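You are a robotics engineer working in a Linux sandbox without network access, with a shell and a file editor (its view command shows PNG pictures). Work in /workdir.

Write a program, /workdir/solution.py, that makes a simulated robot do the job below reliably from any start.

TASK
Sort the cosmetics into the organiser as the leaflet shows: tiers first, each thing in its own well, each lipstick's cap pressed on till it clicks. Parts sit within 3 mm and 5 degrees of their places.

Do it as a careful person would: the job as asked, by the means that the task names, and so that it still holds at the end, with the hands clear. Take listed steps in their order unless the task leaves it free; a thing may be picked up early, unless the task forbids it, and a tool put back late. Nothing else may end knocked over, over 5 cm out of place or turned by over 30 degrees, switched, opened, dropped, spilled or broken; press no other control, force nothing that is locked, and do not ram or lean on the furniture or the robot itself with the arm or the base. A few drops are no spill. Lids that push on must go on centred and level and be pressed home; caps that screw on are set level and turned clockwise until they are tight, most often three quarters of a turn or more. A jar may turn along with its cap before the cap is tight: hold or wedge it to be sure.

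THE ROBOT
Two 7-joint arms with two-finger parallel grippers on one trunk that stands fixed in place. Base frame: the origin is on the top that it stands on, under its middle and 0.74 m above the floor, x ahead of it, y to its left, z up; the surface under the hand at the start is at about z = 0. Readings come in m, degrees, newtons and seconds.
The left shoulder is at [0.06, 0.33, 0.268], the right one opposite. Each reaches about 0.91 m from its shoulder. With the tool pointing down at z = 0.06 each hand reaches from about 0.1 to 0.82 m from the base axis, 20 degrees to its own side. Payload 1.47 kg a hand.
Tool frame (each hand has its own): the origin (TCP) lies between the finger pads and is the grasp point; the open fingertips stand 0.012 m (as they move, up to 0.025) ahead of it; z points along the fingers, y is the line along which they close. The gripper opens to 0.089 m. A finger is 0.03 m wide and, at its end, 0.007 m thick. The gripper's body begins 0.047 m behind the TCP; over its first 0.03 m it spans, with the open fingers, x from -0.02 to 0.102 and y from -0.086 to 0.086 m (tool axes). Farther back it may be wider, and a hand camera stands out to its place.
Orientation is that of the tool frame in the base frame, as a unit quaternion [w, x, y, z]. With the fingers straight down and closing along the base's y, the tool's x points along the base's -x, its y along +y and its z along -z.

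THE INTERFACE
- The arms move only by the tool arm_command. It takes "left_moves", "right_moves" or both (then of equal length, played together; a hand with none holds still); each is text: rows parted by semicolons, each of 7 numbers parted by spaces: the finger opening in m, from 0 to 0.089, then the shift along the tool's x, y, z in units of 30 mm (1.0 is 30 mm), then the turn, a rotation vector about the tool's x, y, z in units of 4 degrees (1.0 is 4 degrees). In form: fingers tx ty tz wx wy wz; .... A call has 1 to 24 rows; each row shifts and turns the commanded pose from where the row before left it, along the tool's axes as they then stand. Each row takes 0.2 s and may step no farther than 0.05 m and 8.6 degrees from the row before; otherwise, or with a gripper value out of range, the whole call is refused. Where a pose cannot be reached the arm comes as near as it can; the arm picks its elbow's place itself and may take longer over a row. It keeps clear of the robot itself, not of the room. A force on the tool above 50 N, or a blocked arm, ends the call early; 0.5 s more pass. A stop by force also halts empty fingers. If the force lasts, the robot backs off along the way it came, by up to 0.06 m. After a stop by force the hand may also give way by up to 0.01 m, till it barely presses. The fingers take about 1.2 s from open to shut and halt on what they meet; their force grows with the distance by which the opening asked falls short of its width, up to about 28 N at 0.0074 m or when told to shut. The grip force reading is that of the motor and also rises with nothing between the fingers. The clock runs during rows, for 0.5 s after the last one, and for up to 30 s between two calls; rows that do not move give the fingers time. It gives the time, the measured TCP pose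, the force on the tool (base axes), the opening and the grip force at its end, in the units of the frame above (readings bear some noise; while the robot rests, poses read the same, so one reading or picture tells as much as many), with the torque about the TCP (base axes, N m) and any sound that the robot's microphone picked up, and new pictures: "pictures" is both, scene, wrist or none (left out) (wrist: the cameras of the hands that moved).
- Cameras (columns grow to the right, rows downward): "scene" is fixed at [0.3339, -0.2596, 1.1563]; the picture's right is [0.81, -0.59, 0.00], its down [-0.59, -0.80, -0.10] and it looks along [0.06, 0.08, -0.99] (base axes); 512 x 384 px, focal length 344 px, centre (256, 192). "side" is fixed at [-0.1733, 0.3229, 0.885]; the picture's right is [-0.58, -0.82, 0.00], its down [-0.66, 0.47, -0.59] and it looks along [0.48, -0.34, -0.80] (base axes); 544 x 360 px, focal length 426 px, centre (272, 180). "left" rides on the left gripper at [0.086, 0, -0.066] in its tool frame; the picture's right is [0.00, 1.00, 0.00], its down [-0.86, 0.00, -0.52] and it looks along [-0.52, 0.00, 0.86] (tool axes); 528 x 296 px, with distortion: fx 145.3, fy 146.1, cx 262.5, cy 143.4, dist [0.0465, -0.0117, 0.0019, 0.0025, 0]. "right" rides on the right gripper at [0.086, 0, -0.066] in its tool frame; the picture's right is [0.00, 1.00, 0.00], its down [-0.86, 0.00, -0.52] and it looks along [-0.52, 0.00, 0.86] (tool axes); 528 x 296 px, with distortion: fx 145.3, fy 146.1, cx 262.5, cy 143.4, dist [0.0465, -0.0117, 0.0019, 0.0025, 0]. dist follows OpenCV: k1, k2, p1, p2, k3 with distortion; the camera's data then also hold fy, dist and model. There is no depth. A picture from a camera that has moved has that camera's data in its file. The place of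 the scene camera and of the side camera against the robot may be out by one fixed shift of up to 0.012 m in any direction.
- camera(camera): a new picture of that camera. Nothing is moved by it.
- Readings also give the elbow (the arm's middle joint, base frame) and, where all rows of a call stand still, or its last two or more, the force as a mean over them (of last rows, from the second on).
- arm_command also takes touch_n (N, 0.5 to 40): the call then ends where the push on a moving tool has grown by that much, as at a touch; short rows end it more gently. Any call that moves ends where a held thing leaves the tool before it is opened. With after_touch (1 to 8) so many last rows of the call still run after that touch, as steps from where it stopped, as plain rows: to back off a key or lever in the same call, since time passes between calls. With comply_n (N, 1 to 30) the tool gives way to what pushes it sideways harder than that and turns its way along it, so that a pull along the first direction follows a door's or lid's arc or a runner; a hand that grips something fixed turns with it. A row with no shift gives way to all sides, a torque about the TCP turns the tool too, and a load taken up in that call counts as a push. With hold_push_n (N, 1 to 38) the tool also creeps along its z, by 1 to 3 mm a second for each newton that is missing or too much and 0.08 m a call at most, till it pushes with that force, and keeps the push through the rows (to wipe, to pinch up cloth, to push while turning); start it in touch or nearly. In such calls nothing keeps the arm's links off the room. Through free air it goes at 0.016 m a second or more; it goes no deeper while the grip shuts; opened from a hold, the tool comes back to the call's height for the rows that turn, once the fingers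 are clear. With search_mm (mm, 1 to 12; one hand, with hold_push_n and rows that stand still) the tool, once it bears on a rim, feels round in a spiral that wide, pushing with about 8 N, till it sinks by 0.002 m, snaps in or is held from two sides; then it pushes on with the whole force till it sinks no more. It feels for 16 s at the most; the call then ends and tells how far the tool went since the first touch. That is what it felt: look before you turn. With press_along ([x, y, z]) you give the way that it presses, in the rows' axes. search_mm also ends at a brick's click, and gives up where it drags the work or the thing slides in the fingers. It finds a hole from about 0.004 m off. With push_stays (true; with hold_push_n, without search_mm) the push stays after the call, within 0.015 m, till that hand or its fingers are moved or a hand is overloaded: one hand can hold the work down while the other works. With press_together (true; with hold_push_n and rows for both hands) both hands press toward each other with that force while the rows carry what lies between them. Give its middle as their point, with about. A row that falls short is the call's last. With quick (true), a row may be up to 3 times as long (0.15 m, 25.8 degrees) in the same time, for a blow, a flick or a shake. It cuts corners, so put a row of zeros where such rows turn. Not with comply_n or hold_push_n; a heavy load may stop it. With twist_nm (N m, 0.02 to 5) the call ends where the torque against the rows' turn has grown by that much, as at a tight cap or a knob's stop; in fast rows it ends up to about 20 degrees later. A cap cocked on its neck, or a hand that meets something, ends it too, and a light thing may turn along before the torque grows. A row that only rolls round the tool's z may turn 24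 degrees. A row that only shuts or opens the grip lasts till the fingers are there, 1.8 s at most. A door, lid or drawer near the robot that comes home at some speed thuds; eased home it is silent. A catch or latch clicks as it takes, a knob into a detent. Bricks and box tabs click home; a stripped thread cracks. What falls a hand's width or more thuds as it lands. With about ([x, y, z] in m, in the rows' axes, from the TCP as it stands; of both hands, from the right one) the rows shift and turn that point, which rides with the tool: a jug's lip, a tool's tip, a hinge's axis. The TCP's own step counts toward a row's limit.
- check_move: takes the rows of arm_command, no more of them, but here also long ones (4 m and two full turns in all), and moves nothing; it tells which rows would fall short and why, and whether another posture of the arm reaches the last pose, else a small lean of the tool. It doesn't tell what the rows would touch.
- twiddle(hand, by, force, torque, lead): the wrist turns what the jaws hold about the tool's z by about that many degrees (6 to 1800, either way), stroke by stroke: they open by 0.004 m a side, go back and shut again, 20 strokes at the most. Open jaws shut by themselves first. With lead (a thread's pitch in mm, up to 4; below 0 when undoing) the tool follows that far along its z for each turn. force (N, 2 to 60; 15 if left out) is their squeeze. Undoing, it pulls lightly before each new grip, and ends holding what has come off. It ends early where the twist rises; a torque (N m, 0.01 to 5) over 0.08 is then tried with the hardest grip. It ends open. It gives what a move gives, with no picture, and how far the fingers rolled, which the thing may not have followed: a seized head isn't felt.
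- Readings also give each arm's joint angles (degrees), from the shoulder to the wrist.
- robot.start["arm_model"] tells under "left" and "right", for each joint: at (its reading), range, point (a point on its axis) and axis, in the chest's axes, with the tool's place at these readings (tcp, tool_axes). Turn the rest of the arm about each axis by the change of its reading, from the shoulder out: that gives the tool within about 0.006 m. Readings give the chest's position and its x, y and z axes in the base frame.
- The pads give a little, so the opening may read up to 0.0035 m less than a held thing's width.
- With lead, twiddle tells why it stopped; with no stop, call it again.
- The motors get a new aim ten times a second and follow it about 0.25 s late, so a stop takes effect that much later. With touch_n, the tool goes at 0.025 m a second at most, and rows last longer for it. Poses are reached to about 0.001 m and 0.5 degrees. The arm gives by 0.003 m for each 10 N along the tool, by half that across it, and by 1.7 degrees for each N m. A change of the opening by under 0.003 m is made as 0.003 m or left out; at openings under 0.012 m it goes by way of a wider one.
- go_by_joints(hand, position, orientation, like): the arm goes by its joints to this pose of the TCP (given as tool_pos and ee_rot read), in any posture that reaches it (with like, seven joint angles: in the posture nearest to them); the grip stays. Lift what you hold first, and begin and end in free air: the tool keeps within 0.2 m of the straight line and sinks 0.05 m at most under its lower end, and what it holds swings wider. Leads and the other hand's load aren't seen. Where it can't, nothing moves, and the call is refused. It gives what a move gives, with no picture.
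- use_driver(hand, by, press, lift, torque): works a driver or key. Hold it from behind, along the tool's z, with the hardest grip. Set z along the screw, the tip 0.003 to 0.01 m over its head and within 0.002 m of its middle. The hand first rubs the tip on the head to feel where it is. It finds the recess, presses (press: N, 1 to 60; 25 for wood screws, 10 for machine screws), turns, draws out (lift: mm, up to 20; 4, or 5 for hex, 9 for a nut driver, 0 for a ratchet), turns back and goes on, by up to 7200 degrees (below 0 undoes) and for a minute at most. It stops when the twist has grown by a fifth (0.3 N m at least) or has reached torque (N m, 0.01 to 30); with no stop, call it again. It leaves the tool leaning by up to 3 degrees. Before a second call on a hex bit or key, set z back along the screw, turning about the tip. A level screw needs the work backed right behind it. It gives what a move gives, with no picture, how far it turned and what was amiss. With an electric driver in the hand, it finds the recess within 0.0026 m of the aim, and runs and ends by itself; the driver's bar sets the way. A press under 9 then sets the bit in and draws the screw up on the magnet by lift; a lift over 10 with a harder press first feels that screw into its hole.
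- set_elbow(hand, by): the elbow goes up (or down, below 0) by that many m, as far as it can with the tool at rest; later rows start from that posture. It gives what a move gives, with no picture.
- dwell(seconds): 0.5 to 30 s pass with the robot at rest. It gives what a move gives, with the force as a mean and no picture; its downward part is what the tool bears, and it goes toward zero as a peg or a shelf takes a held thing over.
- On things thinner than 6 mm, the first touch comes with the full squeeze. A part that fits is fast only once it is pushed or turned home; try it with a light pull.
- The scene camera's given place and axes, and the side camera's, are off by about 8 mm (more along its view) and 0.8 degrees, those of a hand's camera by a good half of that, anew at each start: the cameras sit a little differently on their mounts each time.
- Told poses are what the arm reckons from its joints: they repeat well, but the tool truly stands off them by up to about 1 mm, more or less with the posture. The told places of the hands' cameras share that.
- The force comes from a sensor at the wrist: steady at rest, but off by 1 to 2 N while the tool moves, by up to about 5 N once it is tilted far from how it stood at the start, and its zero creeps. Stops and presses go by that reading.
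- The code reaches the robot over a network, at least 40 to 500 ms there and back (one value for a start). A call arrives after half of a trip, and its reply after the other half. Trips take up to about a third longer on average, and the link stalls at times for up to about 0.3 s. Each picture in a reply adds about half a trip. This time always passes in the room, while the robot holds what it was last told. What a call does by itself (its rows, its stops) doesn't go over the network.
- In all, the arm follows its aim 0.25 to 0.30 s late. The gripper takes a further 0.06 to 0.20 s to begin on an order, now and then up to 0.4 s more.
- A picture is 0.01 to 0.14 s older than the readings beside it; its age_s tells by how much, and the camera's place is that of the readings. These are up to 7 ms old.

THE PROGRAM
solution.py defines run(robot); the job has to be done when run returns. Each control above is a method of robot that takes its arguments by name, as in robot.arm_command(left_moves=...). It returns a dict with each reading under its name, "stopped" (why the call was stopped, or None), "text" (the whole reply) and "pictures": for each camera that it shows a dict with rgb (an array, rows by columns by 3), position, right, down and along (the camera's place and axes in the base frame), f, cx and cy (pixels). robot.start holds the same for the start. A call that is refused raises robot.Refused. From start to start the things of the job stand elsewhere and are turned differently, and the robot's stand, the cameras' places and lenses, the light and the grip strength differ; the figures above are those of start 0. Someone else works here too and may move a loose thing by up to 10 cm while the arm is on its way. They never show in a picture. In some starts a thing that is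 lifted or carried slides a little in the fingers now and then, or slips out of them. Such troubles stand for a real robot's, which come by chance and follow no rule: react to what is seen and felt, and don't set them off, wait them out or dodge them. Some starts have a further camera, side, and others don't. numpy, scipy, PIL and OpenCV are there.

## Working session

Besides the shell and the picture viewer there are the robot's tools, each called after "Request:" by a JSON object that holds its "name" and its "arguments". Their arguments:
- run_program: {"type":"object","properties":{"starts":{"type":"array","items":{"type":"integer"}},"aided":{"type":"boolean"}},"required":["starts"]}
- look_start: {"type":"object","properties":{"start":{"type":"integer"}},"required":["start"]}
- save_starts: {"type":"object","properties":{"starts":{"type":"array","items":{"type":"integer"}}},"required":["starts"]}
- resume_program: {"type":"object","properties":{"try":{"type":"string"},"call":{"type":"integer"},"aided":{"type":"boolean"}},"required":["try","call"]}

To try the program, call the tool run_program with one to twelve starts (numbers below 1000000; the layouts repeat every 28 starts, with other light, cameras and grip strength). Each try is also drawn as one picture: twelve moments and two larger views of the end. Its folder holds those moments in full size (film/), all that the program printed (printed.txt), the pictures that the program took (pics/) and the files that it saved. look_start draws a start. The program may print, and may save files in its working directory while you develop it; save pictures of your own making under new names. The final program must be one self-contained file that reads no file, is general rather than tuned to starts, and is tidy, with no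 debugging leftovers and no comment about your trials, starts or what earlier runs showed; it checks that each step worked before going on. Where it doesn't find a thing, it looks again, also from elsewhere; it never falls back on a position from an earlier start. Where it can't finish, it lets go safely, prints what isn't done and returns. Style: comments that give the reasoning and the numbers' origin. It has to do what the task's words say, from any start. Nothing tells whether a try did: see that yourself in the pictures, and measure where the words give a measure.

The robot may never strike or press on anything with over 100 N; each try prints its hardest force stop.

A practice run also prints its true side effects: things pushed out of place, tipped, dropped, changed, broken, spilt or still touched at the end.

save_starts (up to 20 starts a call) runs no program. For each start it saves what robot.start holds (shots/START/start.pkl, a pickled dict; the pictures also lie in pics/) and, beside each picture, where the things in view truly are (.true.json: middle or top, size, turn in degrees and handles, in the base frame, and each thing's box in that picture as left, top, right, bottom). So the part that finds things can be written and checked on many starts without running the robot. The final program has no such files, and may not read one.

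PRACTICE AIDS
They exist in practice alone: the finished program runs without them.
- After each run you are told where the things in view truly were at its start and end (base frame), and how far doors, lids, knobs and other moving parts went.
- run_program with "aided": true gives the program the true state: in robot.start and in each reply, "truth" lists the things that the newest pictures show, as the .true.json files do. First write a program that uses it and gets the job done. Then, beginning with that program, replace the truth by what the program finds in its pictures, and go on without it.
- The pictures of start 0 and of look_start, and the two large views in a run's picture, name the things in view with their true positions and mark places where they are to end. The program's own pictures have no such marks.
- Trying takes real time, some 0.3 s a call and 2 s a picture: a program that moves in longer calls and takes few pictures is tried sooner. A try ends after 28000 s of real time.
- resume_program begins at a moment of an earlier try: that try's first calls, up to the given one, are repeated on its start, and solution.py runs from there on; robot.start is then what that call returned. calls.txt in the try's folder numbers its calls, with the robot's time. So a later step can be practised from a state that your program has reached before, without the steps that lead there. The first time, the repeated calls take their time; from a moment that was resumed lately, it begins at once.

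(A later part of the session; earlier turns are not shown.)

```bash
cd /workdir; cat src/f_plan.py
```

```text
# ---------------------------------------------------------------------------------------------
# Choosing how to hold a thing
# ---------------------------------------------------------------------------------------------

PAD_LENGTH, PAD_HALF_WIDTH = 36.0, 15.5
LEAST_PLAY, MOST_PLAY = 2.5, 6.0     # between an open finger and the thing
LEAN = 35.0      # a lying thing is taken 55 off the upright, and stood up at 35 the other way


class Hold:
    """A way to hold a body, given by the pose of the fingertips in the body's frame."""

    def __init__(self, body, tips, cost=0.0):
        points = transform(inverse(tips), body.shape.skin)
        points = abs(points[points[:, 2] < 2])
        on_pads = (points[:, 0] < PAD_HALF_WIDTH) & (points[:, 2] < PAD_LENGTH)
        self.width = 2 * np.max(points[on_pads, 1], initial=0)
        self.span = 2 * np.max(points[:, 1], initial=0)      # what the open fingers have to pass
        self.tool, self.cost = tips @ shift(z=-fingertip(self.width)), cost


def upright_holds(body):
    """From above. A lean gets the wrist away from the shoulder, or the hand from a tall thing."""
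    if body.shape.round:
        heights = TIP_HEIGHTS.get(body.name) or TIP_HEIGHTS[body.name.split()[-1]]
        places = [((0, 0, z), 1.5 * rank) for rank, z in enumerate(heights)]
    else:         # a tier is taken by its top 11, which stands over its neighbour's
        places = [((x, 0, body.shape.height - 11), abs(x) / 15) for x in (0, -30, 30, -60, 60)]
    yaws = range(0, 360, 180 if spins(body, np.eye(4)) else 15)
    return [Hold(body, shift(z=PAD_HALF_WIDTH * np.sin(np.radians(abs(lean))))
                 @ tool_pose(place, yaw, lean), cost + abs(lean) / 6)
            for lean in (0, -18, 18) for place, cost in places for yaw in yaws]


def unrolled(pose):
    """The turn about a lying body's own axis that points its x down."""
    return turn(z=heading(-pose[2, :2]))


def across_holds(body):
    """Across a lying body, or else by its ends; the tips stay 3 over the floor if it lies level."""
    height, holds = body.shape.height, []
    level = lying(body.shape) @ unrolled(lying(body.shape)) @ inverse(unrolled(body.pose))
    places = [(height / 2, 0), (height / 2, 90)] if height < 60 else [(height / 2, 0), (height / 4, 0)]
    for (z, yaw), back, lean in itertools.product(places, (0, 180), (0, -25, 25, -45)):
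        x, y, z = transform(level, np.array([0, 0, z]))
        slant = np.sin(np.radians(lean))
        tips = tool_pose((x, y, 0), yaw + back, lean) @ shift(x=-10 * slant)
        tips[2, 3] = max(z - 12, 3) + PAD_HALF_WIDTH * abs(slant)
        holds.append(Hold(body, inverse(level) @ tips, yaw / 45 + abs(x) / 12 + abs(lean) / 8))
    return holds


def rolling_holds(body):
    """By the uppermost 11 of a tier on its side or its top, and by how much it is rolled."""
    roll = 90 * round(np.degrees(np.arctan2(*body.pose[2, 1:3])) / 90)
    tall = 2 * body.shape.half[1] if roll % 180 else body.shape.height
    middle = shift(z=body.shape.height / 2) @ turn(x=-roll)
    return [Hold(body, middle @ tool_pose((x, 0, tall / 2 - 11), yaw), abs(x) / 15)
            for x in (0, -30, 30, -60, 60) for yaw in (0, 180)], roll


def leaning_hold(body, frame):
    """Slanting, from the end that the frame's z points to; its x is down when the body lies.

    The tips' lower corners stay 3 over the floor both when it lies and when it stands.
    """
    rise = 15.5 - (lying(body.shape) @ shift(z=19))[2, 3]
    return Hold(body, frame @ tool_pose((-max(rise, 0), 0, 19), 0, LEAN))


def backed_off(tool):
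    """Fingers that are tipped sideways come and go along their length, or they would hook."""
    return tool @ shift(z=-25 * (abs(tool[2, 1]) > 0.1))


def hand_balls(opening):
    return np.r_[finger_balls(opening), HOUSING]


def loaded_balls(body, grip, width):
    hull = transform(grip, body.shape.hull)
    return np.r_[hand_balls(width), np.c_[hull, np.zeros(len(hull))]]


class Planner:
    """Weighs tool poses by the room round the hand and by how well the arm reaches them."""

    def __init__(self, scene, arms):
        self.scene, self.arms = scene, arms
        self.working = arms[0]       # the other arm waits out of the way
        self.tried = []              # arms and tool poses that have come to nothing

    def room(self, poses, balls, ignored):
        """The least distance from the balls, at any of the poses, to anything on the table."""
        points = transform_all(np.array(poses), balls[:, :3]).reshape(-1, 3)
        radii, least = np.tile(balls[:, 3], len(poses)), 99.0
        for body in self.scene.known():
            if body not in ignored:
                near = np.linalg.norm(points - body.centre(), axis=1) < body.shape.reach + radii + 20
                least = np.min(body.distance(points[near]) - radii[near], initial=least)
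        return least

    def wall_room(self, poses, balls):
        """The same for the wall. The table's sides are out of sight beyond 930, so that counts too."""
        x, y, _ = transform_all(np.array(poses), balls[:, :3]).transpose(2, 0, 1)
        return (np.minimum(self.scene.wall - 10 - x, 930 - abs(y)) - balls[:, 3]).min()

    def free_room(self, poses, balls, held=None):
        """The least of all. Tall things of unknown shape are taken to be as high as the leaflet."""
        points = transform_all(np.array(poses), balls[:, :3]).reshape(-1, 3)
        tall = np.maximum(on_map(self.scene.tall_room, points), points[:, 2] - 270)
        return min(self.room(poses, balls, (held,)), self.wall_room(poses, balls),
                   (tall - np.tile(balls[:, 3], len(poses))).min())

    def failures(self, arm, tool):
        return sum(other is arm and np.less(gap(pose, tool), (8, 20)).all() for other, pose in self.tried)

    def raised(self, pose, balls, held=None):
        """The pose over this one at which the balls pass over all that stands on the table."""
        tops = [body.top() for body in self.scene.parts if body.pose is not None and body is not held]
        # The tallest thing, 116 high, may stand anywhere if someone has moved it.
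        lowest = (transform(pose, balls[:, :3])[:, 2] - balls[:, 3]).min()
        return shift(z=max(max(tops + [116]) + 18 - lowest, 0)) @ pose

    def route(self, arm, goal, balls):
        """The poses of a way high over the table to over the goal: a plain arc if that has room,
        else one that is drawn in or out or goes higher."""
        ends = [self.raised(pose, balls, arm.held) for pose in (arm.pose(), goal)]
        enough = min(self.free_room(ends, balls, arm.held), 12) - 2
        best, most = None, -np.inf
        detours = itertools.product(range(0, 200, 40), (0, 70, -70, 140, -140, 220))
        for extra, pull in sorted(detours, key=lambda detour: np.abs(detour).sum()):
            start, end = (shift(z=extra) @ pose for pose in ends)
            joints = arm.posture(end)
            if joints is not None:
                path = [start] + arm.arc(start, end, joints, pull)
                room = self.free_room(path, balls, arm.held)
                if room > most and (not pull or arm.posture(path[len(path) // 2]) is not None):
                    best, most = path, room
                    chosen = extra, pull  # DEV
            if most > enough:
                break
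        if best is None or self.wall_room(best, balls) < min(self.wall_room(ends, balls), 0) - 10:
            raise Trouble("the %s arm has no way there" % arm.side)
        note('travel', arm.side, best[-1][:3, 3], tool_yaw(best[-1]), 'room', most, chosen)  # DEV
        return best

    def finger_room(self, tool, body, hold, under):
        """The room for the hand, opened as little as will do, on its way down to this pose."""
        opening = hold.span + 2 * LEAST_PLAY
        balls = hand_balls(opening)
        balls[:-len(HOUSING), 2] += 0.5 * (fingertip(hold.width) - fingertip(opening))
        # The tips work 2 or 3 over the floor on purpose, so what is under them isn't counted.
        return self.room([shift(z=z) @ tool for z in (4, 25, 50, 80, 120)], balls, (body, under))

    def opening(self, tool, body, hold, under=None):
        """Shares the room evenly between the inside and the outside of the fingers."""
        play = (self.finger_room(tool, body, hold, under) + LEAST_PLAY) / 2
        return hold.span + 2 * np.clip(play, LEAST_PLAY, MOST_PLAY)

    def stance(self, arm, tool, body, hold, under=None):
        """The cost of working on the body at this tool pose, coming down from above."""
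        loaded = loaded_balls(body, inverse(hold.tool), hold.width)
        if (np.linalg.norm(tool[:2, 3] - arm.shoulder[:2]) > 860 or self.wall_room([tool], loaded) < 0
                or (transform(tool, HOUSING[:, :3])[:, 2] - HOUSING[:, 3]).min() < 8):
            return np.inf
        room, closed = self.finger_room(tool, body, hold, under), finger_balls(hold.width)
        # Nothing else, such as a tray's rim, may come between the fingers as they close.
        if (room < 1.2 or self.room([shift(z=1.5) @ tool], closed, (body, under)) < 0
                or (transform(tool, closed[:, :3])[:, 2] - closed[:, 3]).min() < 0):
            return np.inf
        low = arm.posture(tool)
        high = None if low is None else arm.posture(self.raised(tool, loaded, body))
        if high is None:
            return np.inf
        foot = (tool @ inverse(hold.tool))[:3, 3] + [0, 0, 20]
        sight = np.linspace(foot, transform(tool, CAMERA[:3, 3]), 16)
        hidden = self.room([np.eye(4)], np.c_[sight, np.full(16, 6)], (body, under)) < 0
        spare = np.min([np.minimum(q - arm.limits[:, 0], arm.limits[:, 1] - q) for q in (low, high)], 0)
        stretch = np.maximum(0, [75, 35] - np.minimum(low, high)[[3, 5]]).sum()
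        # The robot keeps an arm about 140 from the other one's shoulder.
        crowding = max(0, 230 - np.linalg.norm(
            (tool @ WRIST)[:2, 3] - arm.shoulder[:2] * [1, -1])) / 3
        unknown = (on_map(self.scene.tall_room, transform(tool, HOUSING[:, :3])) < HOUSING[:, 3]).any()
        return (max(0, 10 - room) ** 2 / 8 + 1.5 * hidden + abs(low[[2, 4]]).sum() / 60
                + np.maximum(0, 25 - spare).sum() / 10 + (stretch + crowding) / 5
                + 6 * unknown + 3 * self.failures(arm, tool))

    def choose(self, body, holds, goals, arms=None, under=None, in_hand=False):
        """The cheapest arm, hold and goal, and their cost. Goals come as (pose, cost)."""
        costs, best, least = {}, None, np.inf

        def stance(arm, pose, hold, under):
            key = arm, round(hold.span), (np.round(pose @ hold.tool, 1) + 0.0).tobytes()
            if key not in costs:
                costs[key] = self.stance(arm, pose @ hold.tool, body, hold, under)
            return costs[key]

        goals = sorted(goals, key=lambda goal: goal[1])
        for hold, arm in itertools.product(holds, arms or self.arms):
            cost = hold.cost + (arm is not self.working)
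            if cost < least and not in_hand:
                cost += stance(arm, body.pose, hold, None)
            for goal, extra in goals:
                if cost + extra >= least:
                    break
                total = cost + extra + stance(arm, goal, hold, under)
                if total < least:
                    best, least = (arm, hold, goal), total
        return best, least

    def homeward(self, body):
        """Into its place, with the label to the front if the fingers have room for that."""
        turns = [0] if not body.shape.round else range(0, 360, 180 if body.shape.crimp else 15)
        goals = [(body.home() @ turn(z=yaw), 4.0 * (yaw > 0 and body not in self.scene.caps))
                 for yaw in turns]
        return self.choose(body, upright_holds(body), goals, under=body.holder)

    def spots(self, body, count):
        """For each arm, the best free spots with their cost: roomy, handy and near the base."""
        spots, room = self.scene.free_spots(body)
        chosen = []
        for arm in self.arms:
            reach = np.linalg.norm(spots[:, :2] - arm.shoulder[:2], axis=1)
            costs = (np.maximum(0, 110 - room) / 10 + np.maximum(0, abs(reach - 450) - 150) / 20
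                     + np.linalg.norm(spots - self.scene.base.centre(), axis=1) / 150)
            for _ in range(count):
                if costs.min(initial=np.inf) < np.inf:
                    chosen.append((spots[costs.argmin()], costs.min()))
                    costs[np.linalg.norm(spots - chosen[-1][0], axis=1) < 100] = np.inf
        return chosen

    def resting_poses(self, body, rest, count=4, step=30):
        """Poses on the free spots at which the body itself has room, with their cost."""
        skin = np.c_[body.shape.hull, np.zeros(len(body.shape.hull))]
        goals = [(shift(*spot) @ turn(z=yaw) @ rest, cost) for spot, cost in self.spots(body, count)
                 for yaw in range(0, 360, step)]
        return [goal for goal in goals if self.room([goal[0]], skin, (body,)) > 20
                and self.scene.clutter_distance(transform(goal[0], body.shape.hull)).min() > 20]

    def relay(self, body):
        """To a spot from where it can be taken home, by the other arm or with another hold."""
        place, goals = body.pose, []
        for body.pose, cost in self.resting_poses(body, np.eye(4), 3, 360 if body.shape.round else 45):
            cost += self.homeward(body)[1]
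            goals += [(body.pose @ turn(z=yaw), cost) for yaw in range(0, 360, 30 if body.shape.round else 360)]
        body.pose = place
        return self.choose(body, upright_holds(body), goals)

    def laying(self, body, holds, roll):
        """Lays the body where the leaning hand can get at its top; roll's x is to point down."""
        rest, hold = lying(body.shape), leaning_hold(body, roll)
        goals = [(goal, cost + min(self.stance(arm, goal @ hold.tool, body, hold) for arm in self.arms))
                 for goal, cost in self.resting_poses(body, rest @ unrolled(rest) @ inverse(roll))]
        return self.choose(body, holds, goals)

    def righting(self, body):
        """The next move toward standing: upside down it is laid over, lying it is stood up."""
        if body.pose[2, 2] < -0.9:
            rolls = [turn(z=yaw) for yaw in range(0, 360, 180 if body.shape.crimp else 30)]
            holds = [leaning_hold(body, roll @ shift(z=body.shape.height) @ turn(x=180)) for roll in rolls]
            k = np.argmin([min(self.stance(arm, body.pose @ hold.tool, body, hold) for arm in self.arms)
                           for hold in holds])
            return self.laying(body, [holds[k]], rolls[k])
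        roll = unrolled(body.pose)
        direct = self.choose(body, [leaning_hold(body, roll)], self.resting_poses(body, np.eye(4)))
        if direct[1] < 12:
            return direct
        return min(self.laying(body, across_holds(body), roll), direct, key=lambda plan: not plan[0])

    def rolling(self, body):
        """A tier is tipped over its lower edge, 12 past its balance, and then comes down on the
        next face by itself."""
        holds, roll = rolling_holds(body)
        wide, tall = np.ptp(transform(turn(x=roll), body.shape.hull), axis=0)[1:]
        rest = grounded(body.shape, turn(x=roll - np.sign(roll) * (np.degrees(np.arctan2(wide, tall)) + 12)))
        hand = hand_balls(wide + 2 * MOST_PLAY)
        lowest = (transform(rest @ holds[0].tool, hand[:, :3])[:, 2] - hand[:, 3]).min()
        return self.choose(body, holds, self.resting_poses(body, shift(z=max(10 - lowest, 0)) @ rest))

    def drawing(self, body):
        """Where a finger has no room beside a fallen thing, the shut fingertips draw it clear by
        its top. Gives the arm, the tool's pose on it, the tool's stroke and the thing's own.

        A round thing rolls under the tips, half as far as they go, and must stay under them.
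        """
        shape = body.shape
        if shape.round and abs(body.pose[2, 2]) > 0.3:
            return None
        holds = across_holds(body) if shape.round else rolling_holds(body)[0]

        def best_room(pose):
            return min(max(self.finger_room(pose @ hold.tool, body, hold, None) for hold in holds), 6)

        skin = transform(body.pose, shape.skin)
        spot = transform(body.pose, np.array([0, 0, shape.height * (0.35 if shape.round else 0.5)]))
        spot[2] = skin[np.linalg.norm((skin - spot)[:, :2], axis=1) < 16, 2].max()
        flanks = np.c_[skin, 0 * skin[:, 0]][skin[:, 2] > skin[:, 2].min() + 5]
        along = heading(body.pose[:3, 2 if shape.round else 0])
        best, most = None, best_room(body.pose) + 3
        for bearing, far in itertools.product((along + 90, along - 90), (7, 13, 19)):
            way = turn(z=bearing)[:3, 0]
            stroke, gain = shift(*way * far * (1 + shape.round)), best_room(shift(*way * far) @ body.pose)
            if gain > most and self.room([shift(*way * 4), stroke], flanks, (body,)) > 1:
                for arm, yaw in itertools.product(self.arms, (bearing, bearing + 180)):
                    tips = tool_pose(spot + way * (13 - far) * shape.round, yaw)
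                    hold = Hold(body, inverse(body.pose) @ tips @ shift(z=-3))
                    tools = [move @ tips @ shift(z=-fingertip(0)) for move in (np.eye(4), stroke)]
                    if (gain > most and self.room(tools, hand_balls(0), (body,)) > 1
                            and all(self.stance(arm, tool, body, hold) < 30 for tool in tools)):
                        best, most = (arm, tools[0], stroke, shift(*way * far)), gain
        return best

    def camera_bearing(self):
        return heading(self.working.pose()[:3, 0])

    def vantage(self, point, bearing, slope, distances, target=None):
        """An arm and a tool pose whose camera looks down on the point from this bearing."""
        arms, balls = sorted(self.arms, key=lambda arm: arm is not self.working), hand_balls(WIDEST)
        for distance, arm, swing, aside in itertools.product(
                distances, arms, (0, 20, -20), (0, 60, -60)):
            eye = point + distance * (turn(z=bearing + swing) @ turn(y=-slope))[:3, 0]
            tool = tool_pose(eye, bearing + swing + aside + 180) @ shift(*-CAMERA[:3, 3])
            sight = np.c_[np.linspace(point, eye, 24)[2:], np.full(22, 4)]
            if (self.free_room([shift(z=z) @ tool for z in (0, 40, 80)], balls) > 8
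                    and not self.failures(arm, tool)
                    and (target is None or self.room([np.eye(4)], sight, (target,)) > 0)
                    and all(arm.posture(pose) is not None for pose in (tool, self.raised(tool, balls)))):
                return arm, tool
        return None
```

```bash
cd /workdir; cat src/g_job.py
```

```text
# ---------------------------------------------------------------------------------------------
# The job
# ---------------------------------------------------------------------------------------------

MOST_STEPS, MOST_TROUBLES = 20, 5      # with any one body


class Job:

    def __init__(self, robot):
        self.arms = [Arm(robot, side) for side in ("right", "left")]
        self.scene = Scene([arm.shoulder for arm in self.arms])
        self.planner = Planner(self.scene, self.arms)
        self.ends_known, self.clicked = set(), set()     # caps: which end is open; pressed home

    # Getting about

    def balls(self, arm):
        if arm.held:
            return loaded_balls(arm.held, arm.grip, arm.width())
        return hand_balls(arm.opening)

    def rise(self, arm):
        if not arm.held and gap(arm.pose(), backed_off(arm.pose()))[0] > 1:
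            arm.move(backed_off(arm.pose()), FEEL)
        arm.move(self.planner.raised(arm.pose(), self.balls(arm), arm.held), EASY)

    def travel(self, arm, goal):
        """Up and across to where the hand is high over the goal; the other arm makes way first."""
        planner, balls = self.planner, self.balls(arm)
        if arm is not planner.working:
            self.park(planner.working)
            planner.working = arm
        planner.tried += [(arm, goal)] * 3       # this stays on the list if the arm doesn't get there
        start, *path = planner.route(arm, goal, balls)
        if gap(arm.pose(), start)[0] > 2:
            arm.move(start, EASY)
        arm.mend_posture(25)
        stopped = arm.swing(path)
        if np.greater(gap(arm.pose(), path[-1]), (10, 5)).any():
            note('SHORT', gap(arm.pose(), path[-1]), arm.joints(), stopped or '')  # DEV
            raise Trouble("the %s arm didn't get there: %s" % (arm.side, stopped))
        if not arm.reaches(goal):
            arm.mend_posture(0)
            if not arm.reaches(goal):
                raise Trouble("the %s arm can't come down there" % arm.side)
        del planner.tried[-3:]
        above = planner.raised(goal, balls, arm.held)
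        if gap(arm.pose(), above)[0] > 3:
            arm.move(above, EASY)

    def come_down(self, arm, tool):
        """From over the pose to it, gently. Tells whether the way was free."""
        arm.move(self.planner.raised(tool, self.balls(arm), arm.held), EASY)
        return not arm.feel(tool) or gap(arm.pose(), tool)[0] < 4.5

    def park(self, arm):
        """Out to the side, and with the elbow too away from the other arm's work."""
        self.travel(arm, tool_pose((200, 780 * arm.outward, 350), -100 * arm.outward))
        arm.change_posture(PARKED)

    # Looking

    def look_from(self, arm, tool):
        arm.fingers(WIDEST)
        self.travel(arm, tool)
        if gap(arm.pose(), tool)[0] > 5:
            arm.feel(tool)
        return arm.look()

    def tour(self, stops):
        """Pictures from these arms and tool poses, as far as they can be had."""
        views = []
        for stop in stops:
            try:
                views.append(self.look_from(*stop))
            except Trouble as trouble:
                print("one view is left out:", trouble)
        return views

    def look_round(self, point, bearings):
        vantages = (self.planner.vantage(point, bearing, 58, (290, 350)) for bearing in bearings)
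        return self.tour(filter(None, vantages))

    def sweep(self):
        """Pictures of the whole table, in two rows, and closer ones of its middle."""
        stops = []
        for arm in sorted(self.arms, key=lambda arm: arm is not self.planner.working):
            out = arm.outward
            ys = (450, 250, 50) if out > 0 else (-650, -450, -250, -50)
            places = ([(440, y, 230, -90 * out) for y in ys] + [(260, y, 230, 90 * out) for y in ys[::-1]]
                      + [(300, 100 * out, 160, -120 * out), (330, 150 * out, 160, -30 * out),
                         (400, 120 * out, 160, 60 * out)])
            stops += [(arm, tool_pose(position, yaw)) for *position, yaw in places]
        return self.tour(stop for stop in stops if not self.planner.failures(*stop))

    def calibrate(self, views, bodies):
        for _ in range(2):
            self.scene.refine(views, bodies, calibrate=True)
            for view in views:
                view.refresh()
        [note('mount', arm.side, (inverse(CAMERA) @ arm.mount)[:3, 3], rotation_vector(inverse(CAMERA) @ arm.mount)) for arm in self.arms]  # DEV

    def survey(self):
        """Calibrates both cameras and finds everything, the big things first."""
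        scene = self.scene
        self.park(self.arms[0])
        self.planner.working = self.arms[1]
        views = self.sweep()
        for arm in self.arms:
            own = [view for view in views if view.arm is arm]
            arm.mount, arm.doubt = rough_mount(own), 3
            for view in own:
                view.refresh()
            arm.tint = white_balance(own)
            for view in own:
                view.refresh()
        scene.find_fixed(views)
        if scene.base.pose is None or scene.leaflet.pose is None:
            views += self.sweep()
            scene.find_fixed(views)
        if scene.base.pose is None:
            raise Trouble("the organiser's base isn't to be seen")
        self.calibrate(views, [scene.base] + scene.trays)
        cells = grid_points(*scene.REACHED, 5.0)
        for least in (0.7, 0.6):
            for count, sure in ((4, 1.3), (10, 1.0), (10, 1.0)):
                scene.share_out(scene.standing_tiers(views, grid_points(*scene.REACHED, 14.0), count), sure)
            scene.find_round(views, scene.cosmetics, cells[scene.floor(cells, scene.trays) > 0],
                             least, standing)
            self.calibrate(views, [scene.base] + scene.trays + scene.parts)
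        scene.note_clutter(views)
        scene.find_round(views, scene.caps, cells, 0.9, lying)
        scene.refine(views, scene.caps)
        scene.face_labels()
        scene.note_clutter(views)
        scene.first_views = views

    def take_stock(self, views, middle, radius):
        """Checks the loose things within a circle, and seeks there for those that are missing."""
        scene = self.scene
        if not views:
            return

        def near(points):
            return np.linalg.norm((points - middle)[..., :2], axis=-1) < radius

        empty = not any(tier.done for tier in scene.tiers)
        for body in [scene.base] * empty + scene.trays:
            if body.pose is not None and near(body.centre()) and not scene.recheck(views, body):
                place, body.pose = body.pose, None
                scene.find_fixed(views)
                note('FIXED MOVED', body.name, place[:3, 3], body.pose is not None and body.pose[:3, 3])  # DEV
                if body.pose is None:
                    body.pose = place
        for body in scene.parts:
            if body.pose is not None and not body.done and near(body.centre()):
                if not scene.recheck(views, body):
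                    self.forget(body)
        missing = [body for body in scene.parts if body.pose is None]
        for body in missing:
            if body.shape.round and body.holder.done:
                pose = scene.judge(views, body, body.home(), 2)[1]
                note('at home?', body.name, scene.presence(views, body, pose), gap(pose, body.home())[0])  # DEV
                if scene.presence(views, body, pose) > 0.52 and gap(pose, body.home())[0] < 3:
                    body.pose, body.done = pose, True
        coarse, fine = (cells[near(cells)]
                        for cells in (grid_points(*scene.REACHED, step) for step in (14.0, 5.0)))
        scene.find_moved_tiers(views, coarse)
        scene.find_round(views, scene.cosmetics + scene.caps, fine, 0.85)
        found = [body for body in missing if body.pose is not None]
        if found:
            scene.refine(views, found)

    def search(self, body):
        """Looks from all sides at where the body was, and if that fails at the whole table."""
        middle, body.last_place = body.last_place, None
        if middle is not None:
            middle = middle * [1, 1, 0]
            self.take_stock(self.look_round(middle, range(0, 360, 72)), middle, 180)
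        if body.pose is None:
            self.take_stock(self.sweep(), np.zeros(3), np.inf)
        if body.pose is None:
            print("the %s isn't to be seen" % body.name)

    def confirm(self, view, body, span, held=None):
        """Corrects the pose of a body at rest from a new picture, if that shows enough of it.

        What the hand holds is fitted along with it, so that the camera's own error drops out.
        """
        scene = self.scene
        seen, freedoms = sightings([view], body, body.pose, scene.known()), {}
        before = body.pose  # DEV
        merit = stayed = there = 0  # DEV
        if seen and len(seen[0].points) >= (15 if body.shape.round else 70):
            stayed = likeness(seen, body.pose[None]).sum()
            merit, pose = scene.judge([view], body, body.pose, span)
            there = scene.presence([view], body, pose)  # DEV
            if not scene.stands([view], body, pose):
                note('confirm', body.name, stayed, merit, there)  # DEV
                raise Lost("the %s isn't where it was" % body.name, body)
            if body.doubt > 1.5 or merit > stayed + 0.3:
                body.pose, body.doubt = pose, 3.0
                seen = sightings([view], body, body.pose, scene.known())
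            freedoms[body] = on_table(body, body.pose, body.doubt)
            body.doubt = min(body.doubt, 1.0)
        if held:
            slack = 0.4 if held.shape.round else 2.0       # a tier's weight works on the pads
            freedoms[held] = self.pads(view.arm), np.array([0.7, 0.1, slack, 0.1, slack, 0.1])
            grip = view.arm.grip  # DEV
        seen = [seen for body in freedoms for seen in sightings([view], body, body.pose, scene.known())]
        if seen:
            adjust(seen, freedoms)
        if held:
            view.arm.grip = inverse(view.arm.pose()) @ held.pose
            note(' held', held.name, likeness([s for s in seen if s.body is held], held.pose[None]).sum(), (view.arm.grip - grip)[:3, 3], gap(grip, view.arm.grip)[1])  # DEV
        note('confirm', body.name, stayed, merit, there, (body.pose - before)[:2, 3], gap(before, body.pose)[1])  # DEV

    @staticmethod
    def pads(arm):
        return arm.pose() @ shift(z=fingertip(arm.width()) - 10)

    def check_neighbours(self, view, point, ignored):
        """Whatever has been moved near here may be in the hand's way now."""
        scene = self.scene
        for body in scene.parts:
            if (body.pose is not None and not body.done and body is not ignored
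                    and np.linalg.norm((body.centre() - point)[:2]) < 130 + body.shape.half[0]):
                seen = sightings([view], body, body.pose, scene.known())
                if seen and seen[0].pixel_counts.sum() > 120:
                    merit = scene.judge([view], body, body.pose, 3)[0]
                    note(' nb', body.name, merit, seen[0].pixel_counts.sum())  # DEV
                    if merit < 0.15:
                        raise Lost("the %s isn't where it was" % body.name, body)

    def find_mouth(self, body):
        """Looks low at both ends of a lying cap; the open one is mostly the darker."""
        shades = []
        for z, outward in ((0, -1), (body.shape.height, 1)):
            vantage = self.planner.vantage(transform(body.pose, np.array([0, 0, z])), heading(
                outward * body.pose[:3, 2]), 38, (150, 190, 240, 300), body)
            if vantage is None:
                shades.append(-0.9)      # halfway between an open and a closed end
                continue
            view = self.look_from(*vantage)
            self.confirm(view, body, 5)
            up = body.pose[2, :3]
            end = body.shape.ring(2.5, z, 12)[0] + 2.5 * up
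            side = 10.5 * up + np.outer(np.linspace(8, 34, 12), [0, 0, 1])
            shades.append(view.light(transform(body.pose, end)) - view.light(transform(body.pose, side)))
        note('MOUTH', body.name, *shades)  # DEV
        if shades[0] > shades[1]:
            body.pose = body.pose @ upside_down(body.shape)

    def check_way_up(self, view, body):
        """Settles which end of a standing cap is up: its top is lit as the table is, its bore not."""
        foot = shift(*body.centre()[:2], body.centre()[2] - body.shape.height / 2)
        top, table = (view.light(transform(foot, body.shape.ring(radius, z, 24)[0]))
                      for radius, z in ((3, body.shape.height), (34, 0)))
        paint, wood = (np.log(np.add(PAINTS[name][:3], BLACK_LEVEL)).mean()
                       for name in (body.shape.paints[-1], "wood"))
        note('WAY UP', body.name, top - table - paint + wood)  # DEV
        body.pose = foot @ (upside_down if top - table < paint - wood - 0.6 else standing)(body.shape)

    # Handling

    def pick(self, arm, body, hold):
        planned, planner = body.pose, self.planner
        planner.tried.append((arm, planned @ hold.tool))
        arm.fingers(planner.opening(planned @ hold.tool, body, hold))
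        self.travel(arm, planned @ hold.tool)
        view = arm.look()
        self.confirm(view, body, 7)
        self.check_neighbours(view, body.centre(), body)
        if np.linalg.norm(body.centre() - body.centre(planned)) > 5:
            raise Trouble("the %s has shifted" % body.name)
        if not self.come_down(arm, backed_off(body.pose @ hold.tool)):
            raise Lost("the hand met something over the %s" % body.name, body)
        self.confirm(arm.look(), body, 3)
        arm.align(body.pose @ hold.tool)
        opening = arm.opening
        arm.fingers(0)
        note('width', body.name, arm.width(), hold.width, opening)  # DEV
        if not -7 < arm.width() - hold.width < 2.5:
            arm.fingers(opening)
            raise Lost("the fingers didn't close on the %s" % body.name, body)
        # The pads have centred and squared it; what it is out by along them stays.
        off = inverse(arm.pose()) @ body.pose @ hold.tool
        arm.grip = shift(off[0, 3], 0, off[2, 3]) @ turn(y=rotation_vector(off)[1]) @ inverse(hold.tool)
        arm.held, arm.held_width, arm.taken_from = body, arm.width(), body.pose
        planner.tried.pop()
        self.check_grip(arm, arm.look())

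    def check_grip(self, arm, view):
        """A thing may slide along the pads or swing between them; the picture tells how far."""
        body, pads = arm.held, self.pads(arm)
        before = body.pose  # DEV
        seen = sightings([view], body, body.pose, self.scene.known())
        # Little shows of a round thing between the fingers: too little to tell a swing from a slide.
        spans, margin = ([0, 0, 4, 0, 0, 0], 0.2) if body.shape.round else ([0, 0, 12, 0, 12, 0], 0.04)
        slid = settle(seen, body.pose, (pads, np.array(spans)))
        merits = likeness(seen, np.array([body.pose, slid])).sum(0)
        note('inhand', merits, *[np.r_[(d := inverse(pads) @ p @ inverse(before) @ pads)[:3, 3], rotation_vector(d)][[2, 4]] for p in (slid,)])  # DEV
        if merits[1] > merits[0] + margin:
            body.pose = slid
            arm.grip = inverse(arm.pose()) @ body.pose

    def release(self, arm, hold, under=None):
        body, arm.held = arm.held, None
        arm.fingers(self.planner.opening(arm.pose(), body, hold, under))
        self.rise(arm)

    def set_down(self, arm, hold, goal):
        """Onto the table, by touch."""
        body = arm.held
        self.travel(arm, goal @ inverse(arm.grip))
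        self.check_grip(arm, arm.look())
        tool = goal @ inverse(arm.grip)
        if not self.come_down(arm, shift(z=8) @ tool) and (body.pose - goal)[2, 3] > 15:
            self.scene.clutter = np.r_[self.scene.clutter, [goal[:3, 3]]]
            raise Trouble("something is in the way of the %s" % body.name)
        arm.feel(shift(z=-8) @ tool, CREEP)
        note('down', body.name, (body.pose - goal)[:3, 3])  # DEV
        body.pose, body.doubt = goal, 3.0
        self.release(arm, hold)

    def insert(self, arm, hold, goal):
        """Into its holder: lined up by sight just over the rim, then lowered by touch."""
        body, holder = arm.held, arm.held.holder
        seat = inverse(holder.pose) @ goal
        depth = holder.shape.height - seat[2, 3]
        rim = SLEEVE_TOP - CAP_SEAT if body in self.scene.caps else depth

        def tool(height):
            return shift(z=height) @ holder.pose @ seat @ inverse(arm.grip)

        def left_to_go():
            foot = body.shape.ring(body.shape.rows[1, 0], 0, 12)[0]
            return transform(inverse(holder.pose @ seat) @ body.pose, foot)[:, 2].max()

        def look(span):
            view = arm.look()
            self.check_grip(arm, view)
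            self.confirm(view, holder, span, body)

        def stuck():
            """Whether it is short of its seat, and hasn't just slid down in the fingers."""
            if left_to_go() > depth / 3 and not body.shape.round:
                look(2)
            return left_to_go() > depth / 3

        self.planner.tried.append((arm, tool(0)))
        self.travel(arm, tool(0))
        look(4)
        if not self.come_down(arm, tool(depth + 8)):
            look(2)
            if left_to_go() > depth + 16:
                raise Trouble("something is in the way of the %s" % body.name)
            arm.lift(8)
        for _ in range(3):
            look(2)
            arm.align(tool(depth + 4))
            arm.feel(tool(-5), CREEP)
            note('insert', body.name, (body.pose - holder.pose @ seat)[:3, 3], left_to_go())  # DEV
            if stuck():                       # it may only have grazed the rim
                arm.push_down(8, 8)
                note('PUSH', (body.pose - holder.pose @ seat)[:3, 3], left_to_go())  # DEV
                if left_to_go() > rim - 4:
                    arm.push_down(6, 8, search_mm=5)
                elif stuck():
                    arm.push_down(20, 8)
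                note('SEARCH', (body.pose - holder.pose @ seat)[:3, 3], left_to_go(), str(arm.reply['stopped'])[30:60])  # DEV
            # What is 6 deep in a well finds the rest of the way by itself.
            if holder in self.scene.tiers and left_to_go() < depth - 6 or not stuck():
                body.pose, body.doubt = holder.pose @ seat, 0.7
                self.release(arm, hold, holder)
                self.planner.tried.pop()
                return
            arm.lift(depth + 12 - left_to_go())
        raise Trouble("the %s doesn't go into its place" % body.name)

    def press_home(self, body):
        """The shut fingertips press on the cap's top, harder each time, till it clicks."""
        top = body.shape.height
        holds = [Hold(body, tool_pose((0, 0, top), yaw, lean), abs(lean) / 3)
                 for lean in (0, -10, 10) for yaw in range(0, 360, 15)]
        plan = self.planner.choose(body, holds, [(body.pose, 0)], under=body.holder, in_hand=True)[0]
        if plan is None:
            raise Blocked("the fingers can't get at the %s" % body.name)
        arm, hold, _ = plan
        arm.fingers(30)
        self.travel(arm, body.pose @ hold.tool)
        self.confirm(arm.look(), body, 3)
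        tool = body.pose @ hold.tool @ shift(z=fingertip(hold.width) - fingertip(0))
        arm.fingers(0)
        arm.clicks = 0
        self.come_down(arm, shift(z=10) @ tool)
        arm.feel(shift(z=-4) @ tool, CREEP)
        for force in (14, 22, 30, 37):
            if not arm.clicks:
                arm.push_down(6, force)
                note('press', force, (arm.pose() - tool)[:3, 3])  # DEV
        self.rise(arm)
        if not arm.clicks:
            raise Trouble("the %s hasn't clicked" % body.name)
        self.clicked.add(body)

    def clear_hand(self):
        """After any trouble: the hand comes up, and what it holds goes back, or to a free spot."""
        arm = self.planner.working
        self.rise(arm)
        if arm.held:
            body = arm.held
            hold = Hold(body, inverse(arm.grip) @ shift(z=fingertip(arm.width())))
            goals = [(arm.taken_from, 0)] + self.planner.resting_poses(body, grounded(body.shape, arm.taken_from))
            plan = self.planner.choose(body, [hold], goals, [arm], in_hand=True)[0]
            if plan:
                self.set_down(arm, hold, plan[2])
            else:
                arm.feel(shift(z=-200) @ arm.pose())
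                self.release(arm, hold)
                raise Lost("the %s was put down where it was" % body.name, body)

    def draw_clear(self, body):
        plan = self.planner.drawing(body)
        if plan is None:
            raise Blocked("the fingers can't get at the %s" % body.name)
        arm, tool, stroke, move = plan
        note('PLAN draw', body.name, arm.side, tool[:3, 3], stroke[:3, 3])  # DEV
        grip = inverse(body.pose) @ tool
        arm.fingers(30)
        self.travel(arm, tool)
        self.confirm(arm.look(), body, 7)
        arm.fingers(0)
        if not self.come_down(arm, shift(z=8) @ body.pose @ grip):
            raise Lost("the hand met something over the %s" % body.name, body)
        if arm.feel(shift(z=-8) @ body.pose @ grip, CREEP):
            note('touch', (arm.pose() - body.pose @ grip)[:3, 3])  # DEV
            arm.move(stroke @ arm.pose(), CREEP, hold_push_n=7)
        self.rise(arm)
        arm.fingers(WIDEST)
        body.pose, body.doubt = move @ body.pose, 4.0
        self.confirm(arm.look(), body, np.linalg.norm(move[:3, 3]) + 2)

    def shift_over(self, body, plan):
        if plan is None:
            self.draw_clear(body)
            return
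        arm, hold, goal = plan
        note('PLAN over', body.name, arm.side, goal[:3, 3], goal[2, 2])  # DEV
        self.pick(arm, body, hold)
        topples = not body.shape.round and not body.upright()
        self.set_down(arm, hold, goal)
        if topples:
            self.forget(body)
        elif body in self.scene.caps and body.upright():
            self.look_at_top(body)
        else:
            self.confirm(arm.look(), body, 5)

    def look_at_top(self, body):
        vantage = self.planner.vantage(body.centre(), self.planner.camera_bearing(), 66, (220, 280), body)
        if vantage is None:
            raise Trouble("the top of the %s can't be seen" % body.name)
        view = self.look_from(*vantage)
        ways = [body.pose, body.pose @ upside_down(body.shape)]
        body.pose = max((self.scene.judge([view], body, pose, 5) for pose in ways), key=lambda way: way[0])[1]
        self.confirm(view, body, 2)
        self.check_way_up(view, body)
        self.ends_known.add(body)

    def put_home(self, body):
        plan, cost = self.planner.homeward(body)
        if plan is None:        # no one arm and hold suit both places, so it goes by way of a third
            self.shift_over(body, self.planner.relay(body)[0])
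            return
        arm, hold, goal = plan
        note('PLAN home', body.name, arm.side, cost, hold.tool[:3, 3], hold.tool[2, 2], tool_yaw(inverse(body.home()) @ goal @ hold.tool), heading((inverse(body.home()) @ goal)[:3, 0]))  # DEV
        self.pick(arm, body, hold)
        self.insert(arm, hold, goal)
        view = arm.look()
        if body not in self.scene.caps:        # a cap hides its lipstick
            self.confirm(view, body.holder, 2)
        self.confirm(view, body, 6)
        note('HOME', body.name, (body.pose - body.home())[:3, 3])  # DEV
        if np.linalg.norm((body.pose - body.home())[:3, 3]) > 3:
            raise Lost("the %s doesn't sit in its place" % body.name, body)
        body.done = True

    def next_step(self, body):
        if body.done:
            self.press_home(body)
        elif body in self.scene.caps and body not in self.ends_known:
            if abs(body.pose[2, 2]) > 0.9:
                self.look_at_top(body)
            else:
                self.find_mouth(body)
                self.ends_known.add(body)
        elif body.upright():
            self.put_home(body)
        else:
            plan = self.planner.righting if body.shape.round else self.planner.rolling
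            self.shift_over(body, plan(body)[0])

    def ready(self, body):
        return body.upright() and (body.done or body in self.ends_known)

    def finished(self, body):
        return body.done and (body in self.clicked or body not in self.scene.caps)

    def work_on(self, body, enough):
        """Takes one step after another with the body, whichever its state calls for."""
        troubles = 0
        for number in range(MOST_STEPS):
            try:
                self.clear_hand()
                if number == 0 and body.pose is None:
                    self.search(body)
                self.seek_lost()
                placeless = enough == self.finished and not (
                    body.holder is self.scene.base or body.holder.done)
                if body.pose is None or placeless or enough(body) or troubles > MOST_TROUBLES:
                    return
                self.next_step(body)
            except Trouble as trouble:
                print(trouble)
                note('TROUBLE', trouble)  # DEV
                troubles += 1
                if isinstance(trouble, Blocked):
                    return
                if isinstance(trouble, Lost):
                    self.forget(trouble.body)

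    def forget(self, body):
        """The base keeps its pose till it is found anew, since all goals hang on it."""
        body.last_place, body.moved = body.centre(), True
        if body is not self.scene.base:
            body.pose, body.done = None, False
        self.ends_known.discard(body)

    def seek_lost(self):
        for body in [self.scene.base] + self.scene.parts:
            if body.last_place is not None and (body.pose is None or body is self.scene.base):
                self.search(body)

    def work_through(self, bodies, enough):
        """What hasn't worked gets a second turn before the next stage begins."""
        for body in 2 * bodies:
            if body.pose is None or not enough(body):
                self.work_on(body, enough)

    def review(self):
        """A last look at the whole organiser. Tells whether all that was put in is still there."""
        scene = self.scene
        views = self.look_round(scene.base.centre(), (120, 180, 240))
        hidden = [cap.holder for cap in scene.caps if cap.done]
        gone = [body for body in scene.parts if body.done and views and body not in hidden
                and scene.presence(views, body, scene.judge(views, body, body.pose, 2)[1]) < 0.3]
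        note('REVIEW', len(views), [scene.presence(views, body, scene.judge(views, body, body.pose, 2)[1]) for body in scene.parts if body.done])  # DEV
        for body in gone:
            self.forget(body)
        return not gone

    def sort(self):
        scene = self.scene
        self.survey()
        for _ in range(2):
            self.work_through(scene.tiers, self.finished)
            # The caps lie behind the organiser, where its tall back row would be in the way.
            self.work_through(scene.caps, self.ready)
            for tier in reversed(scene.tiers):
                self.work_through([body for body in scene.cosmetics if body.holder is tier], self.finished)
            self.work_through(scene.caps, self.finished)
            if self.review():
                break

    def finish(self):
        for step in (self.clear_hand, lambda: self.park(self.planner.working)):
            try:
                step()
            except Trouble as trouble:
                print(trouble)


def run(robot):
    job = Job(robot)
    try:
        job.sort()
    except Trouble as trouble:
        print(trouble)
    job.finish()
    undone = [body.name for body in job.scene.parts if not job.finished(body)]
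    print("not done: " + ", ".join(undone) if undone else "all is in its place")
```

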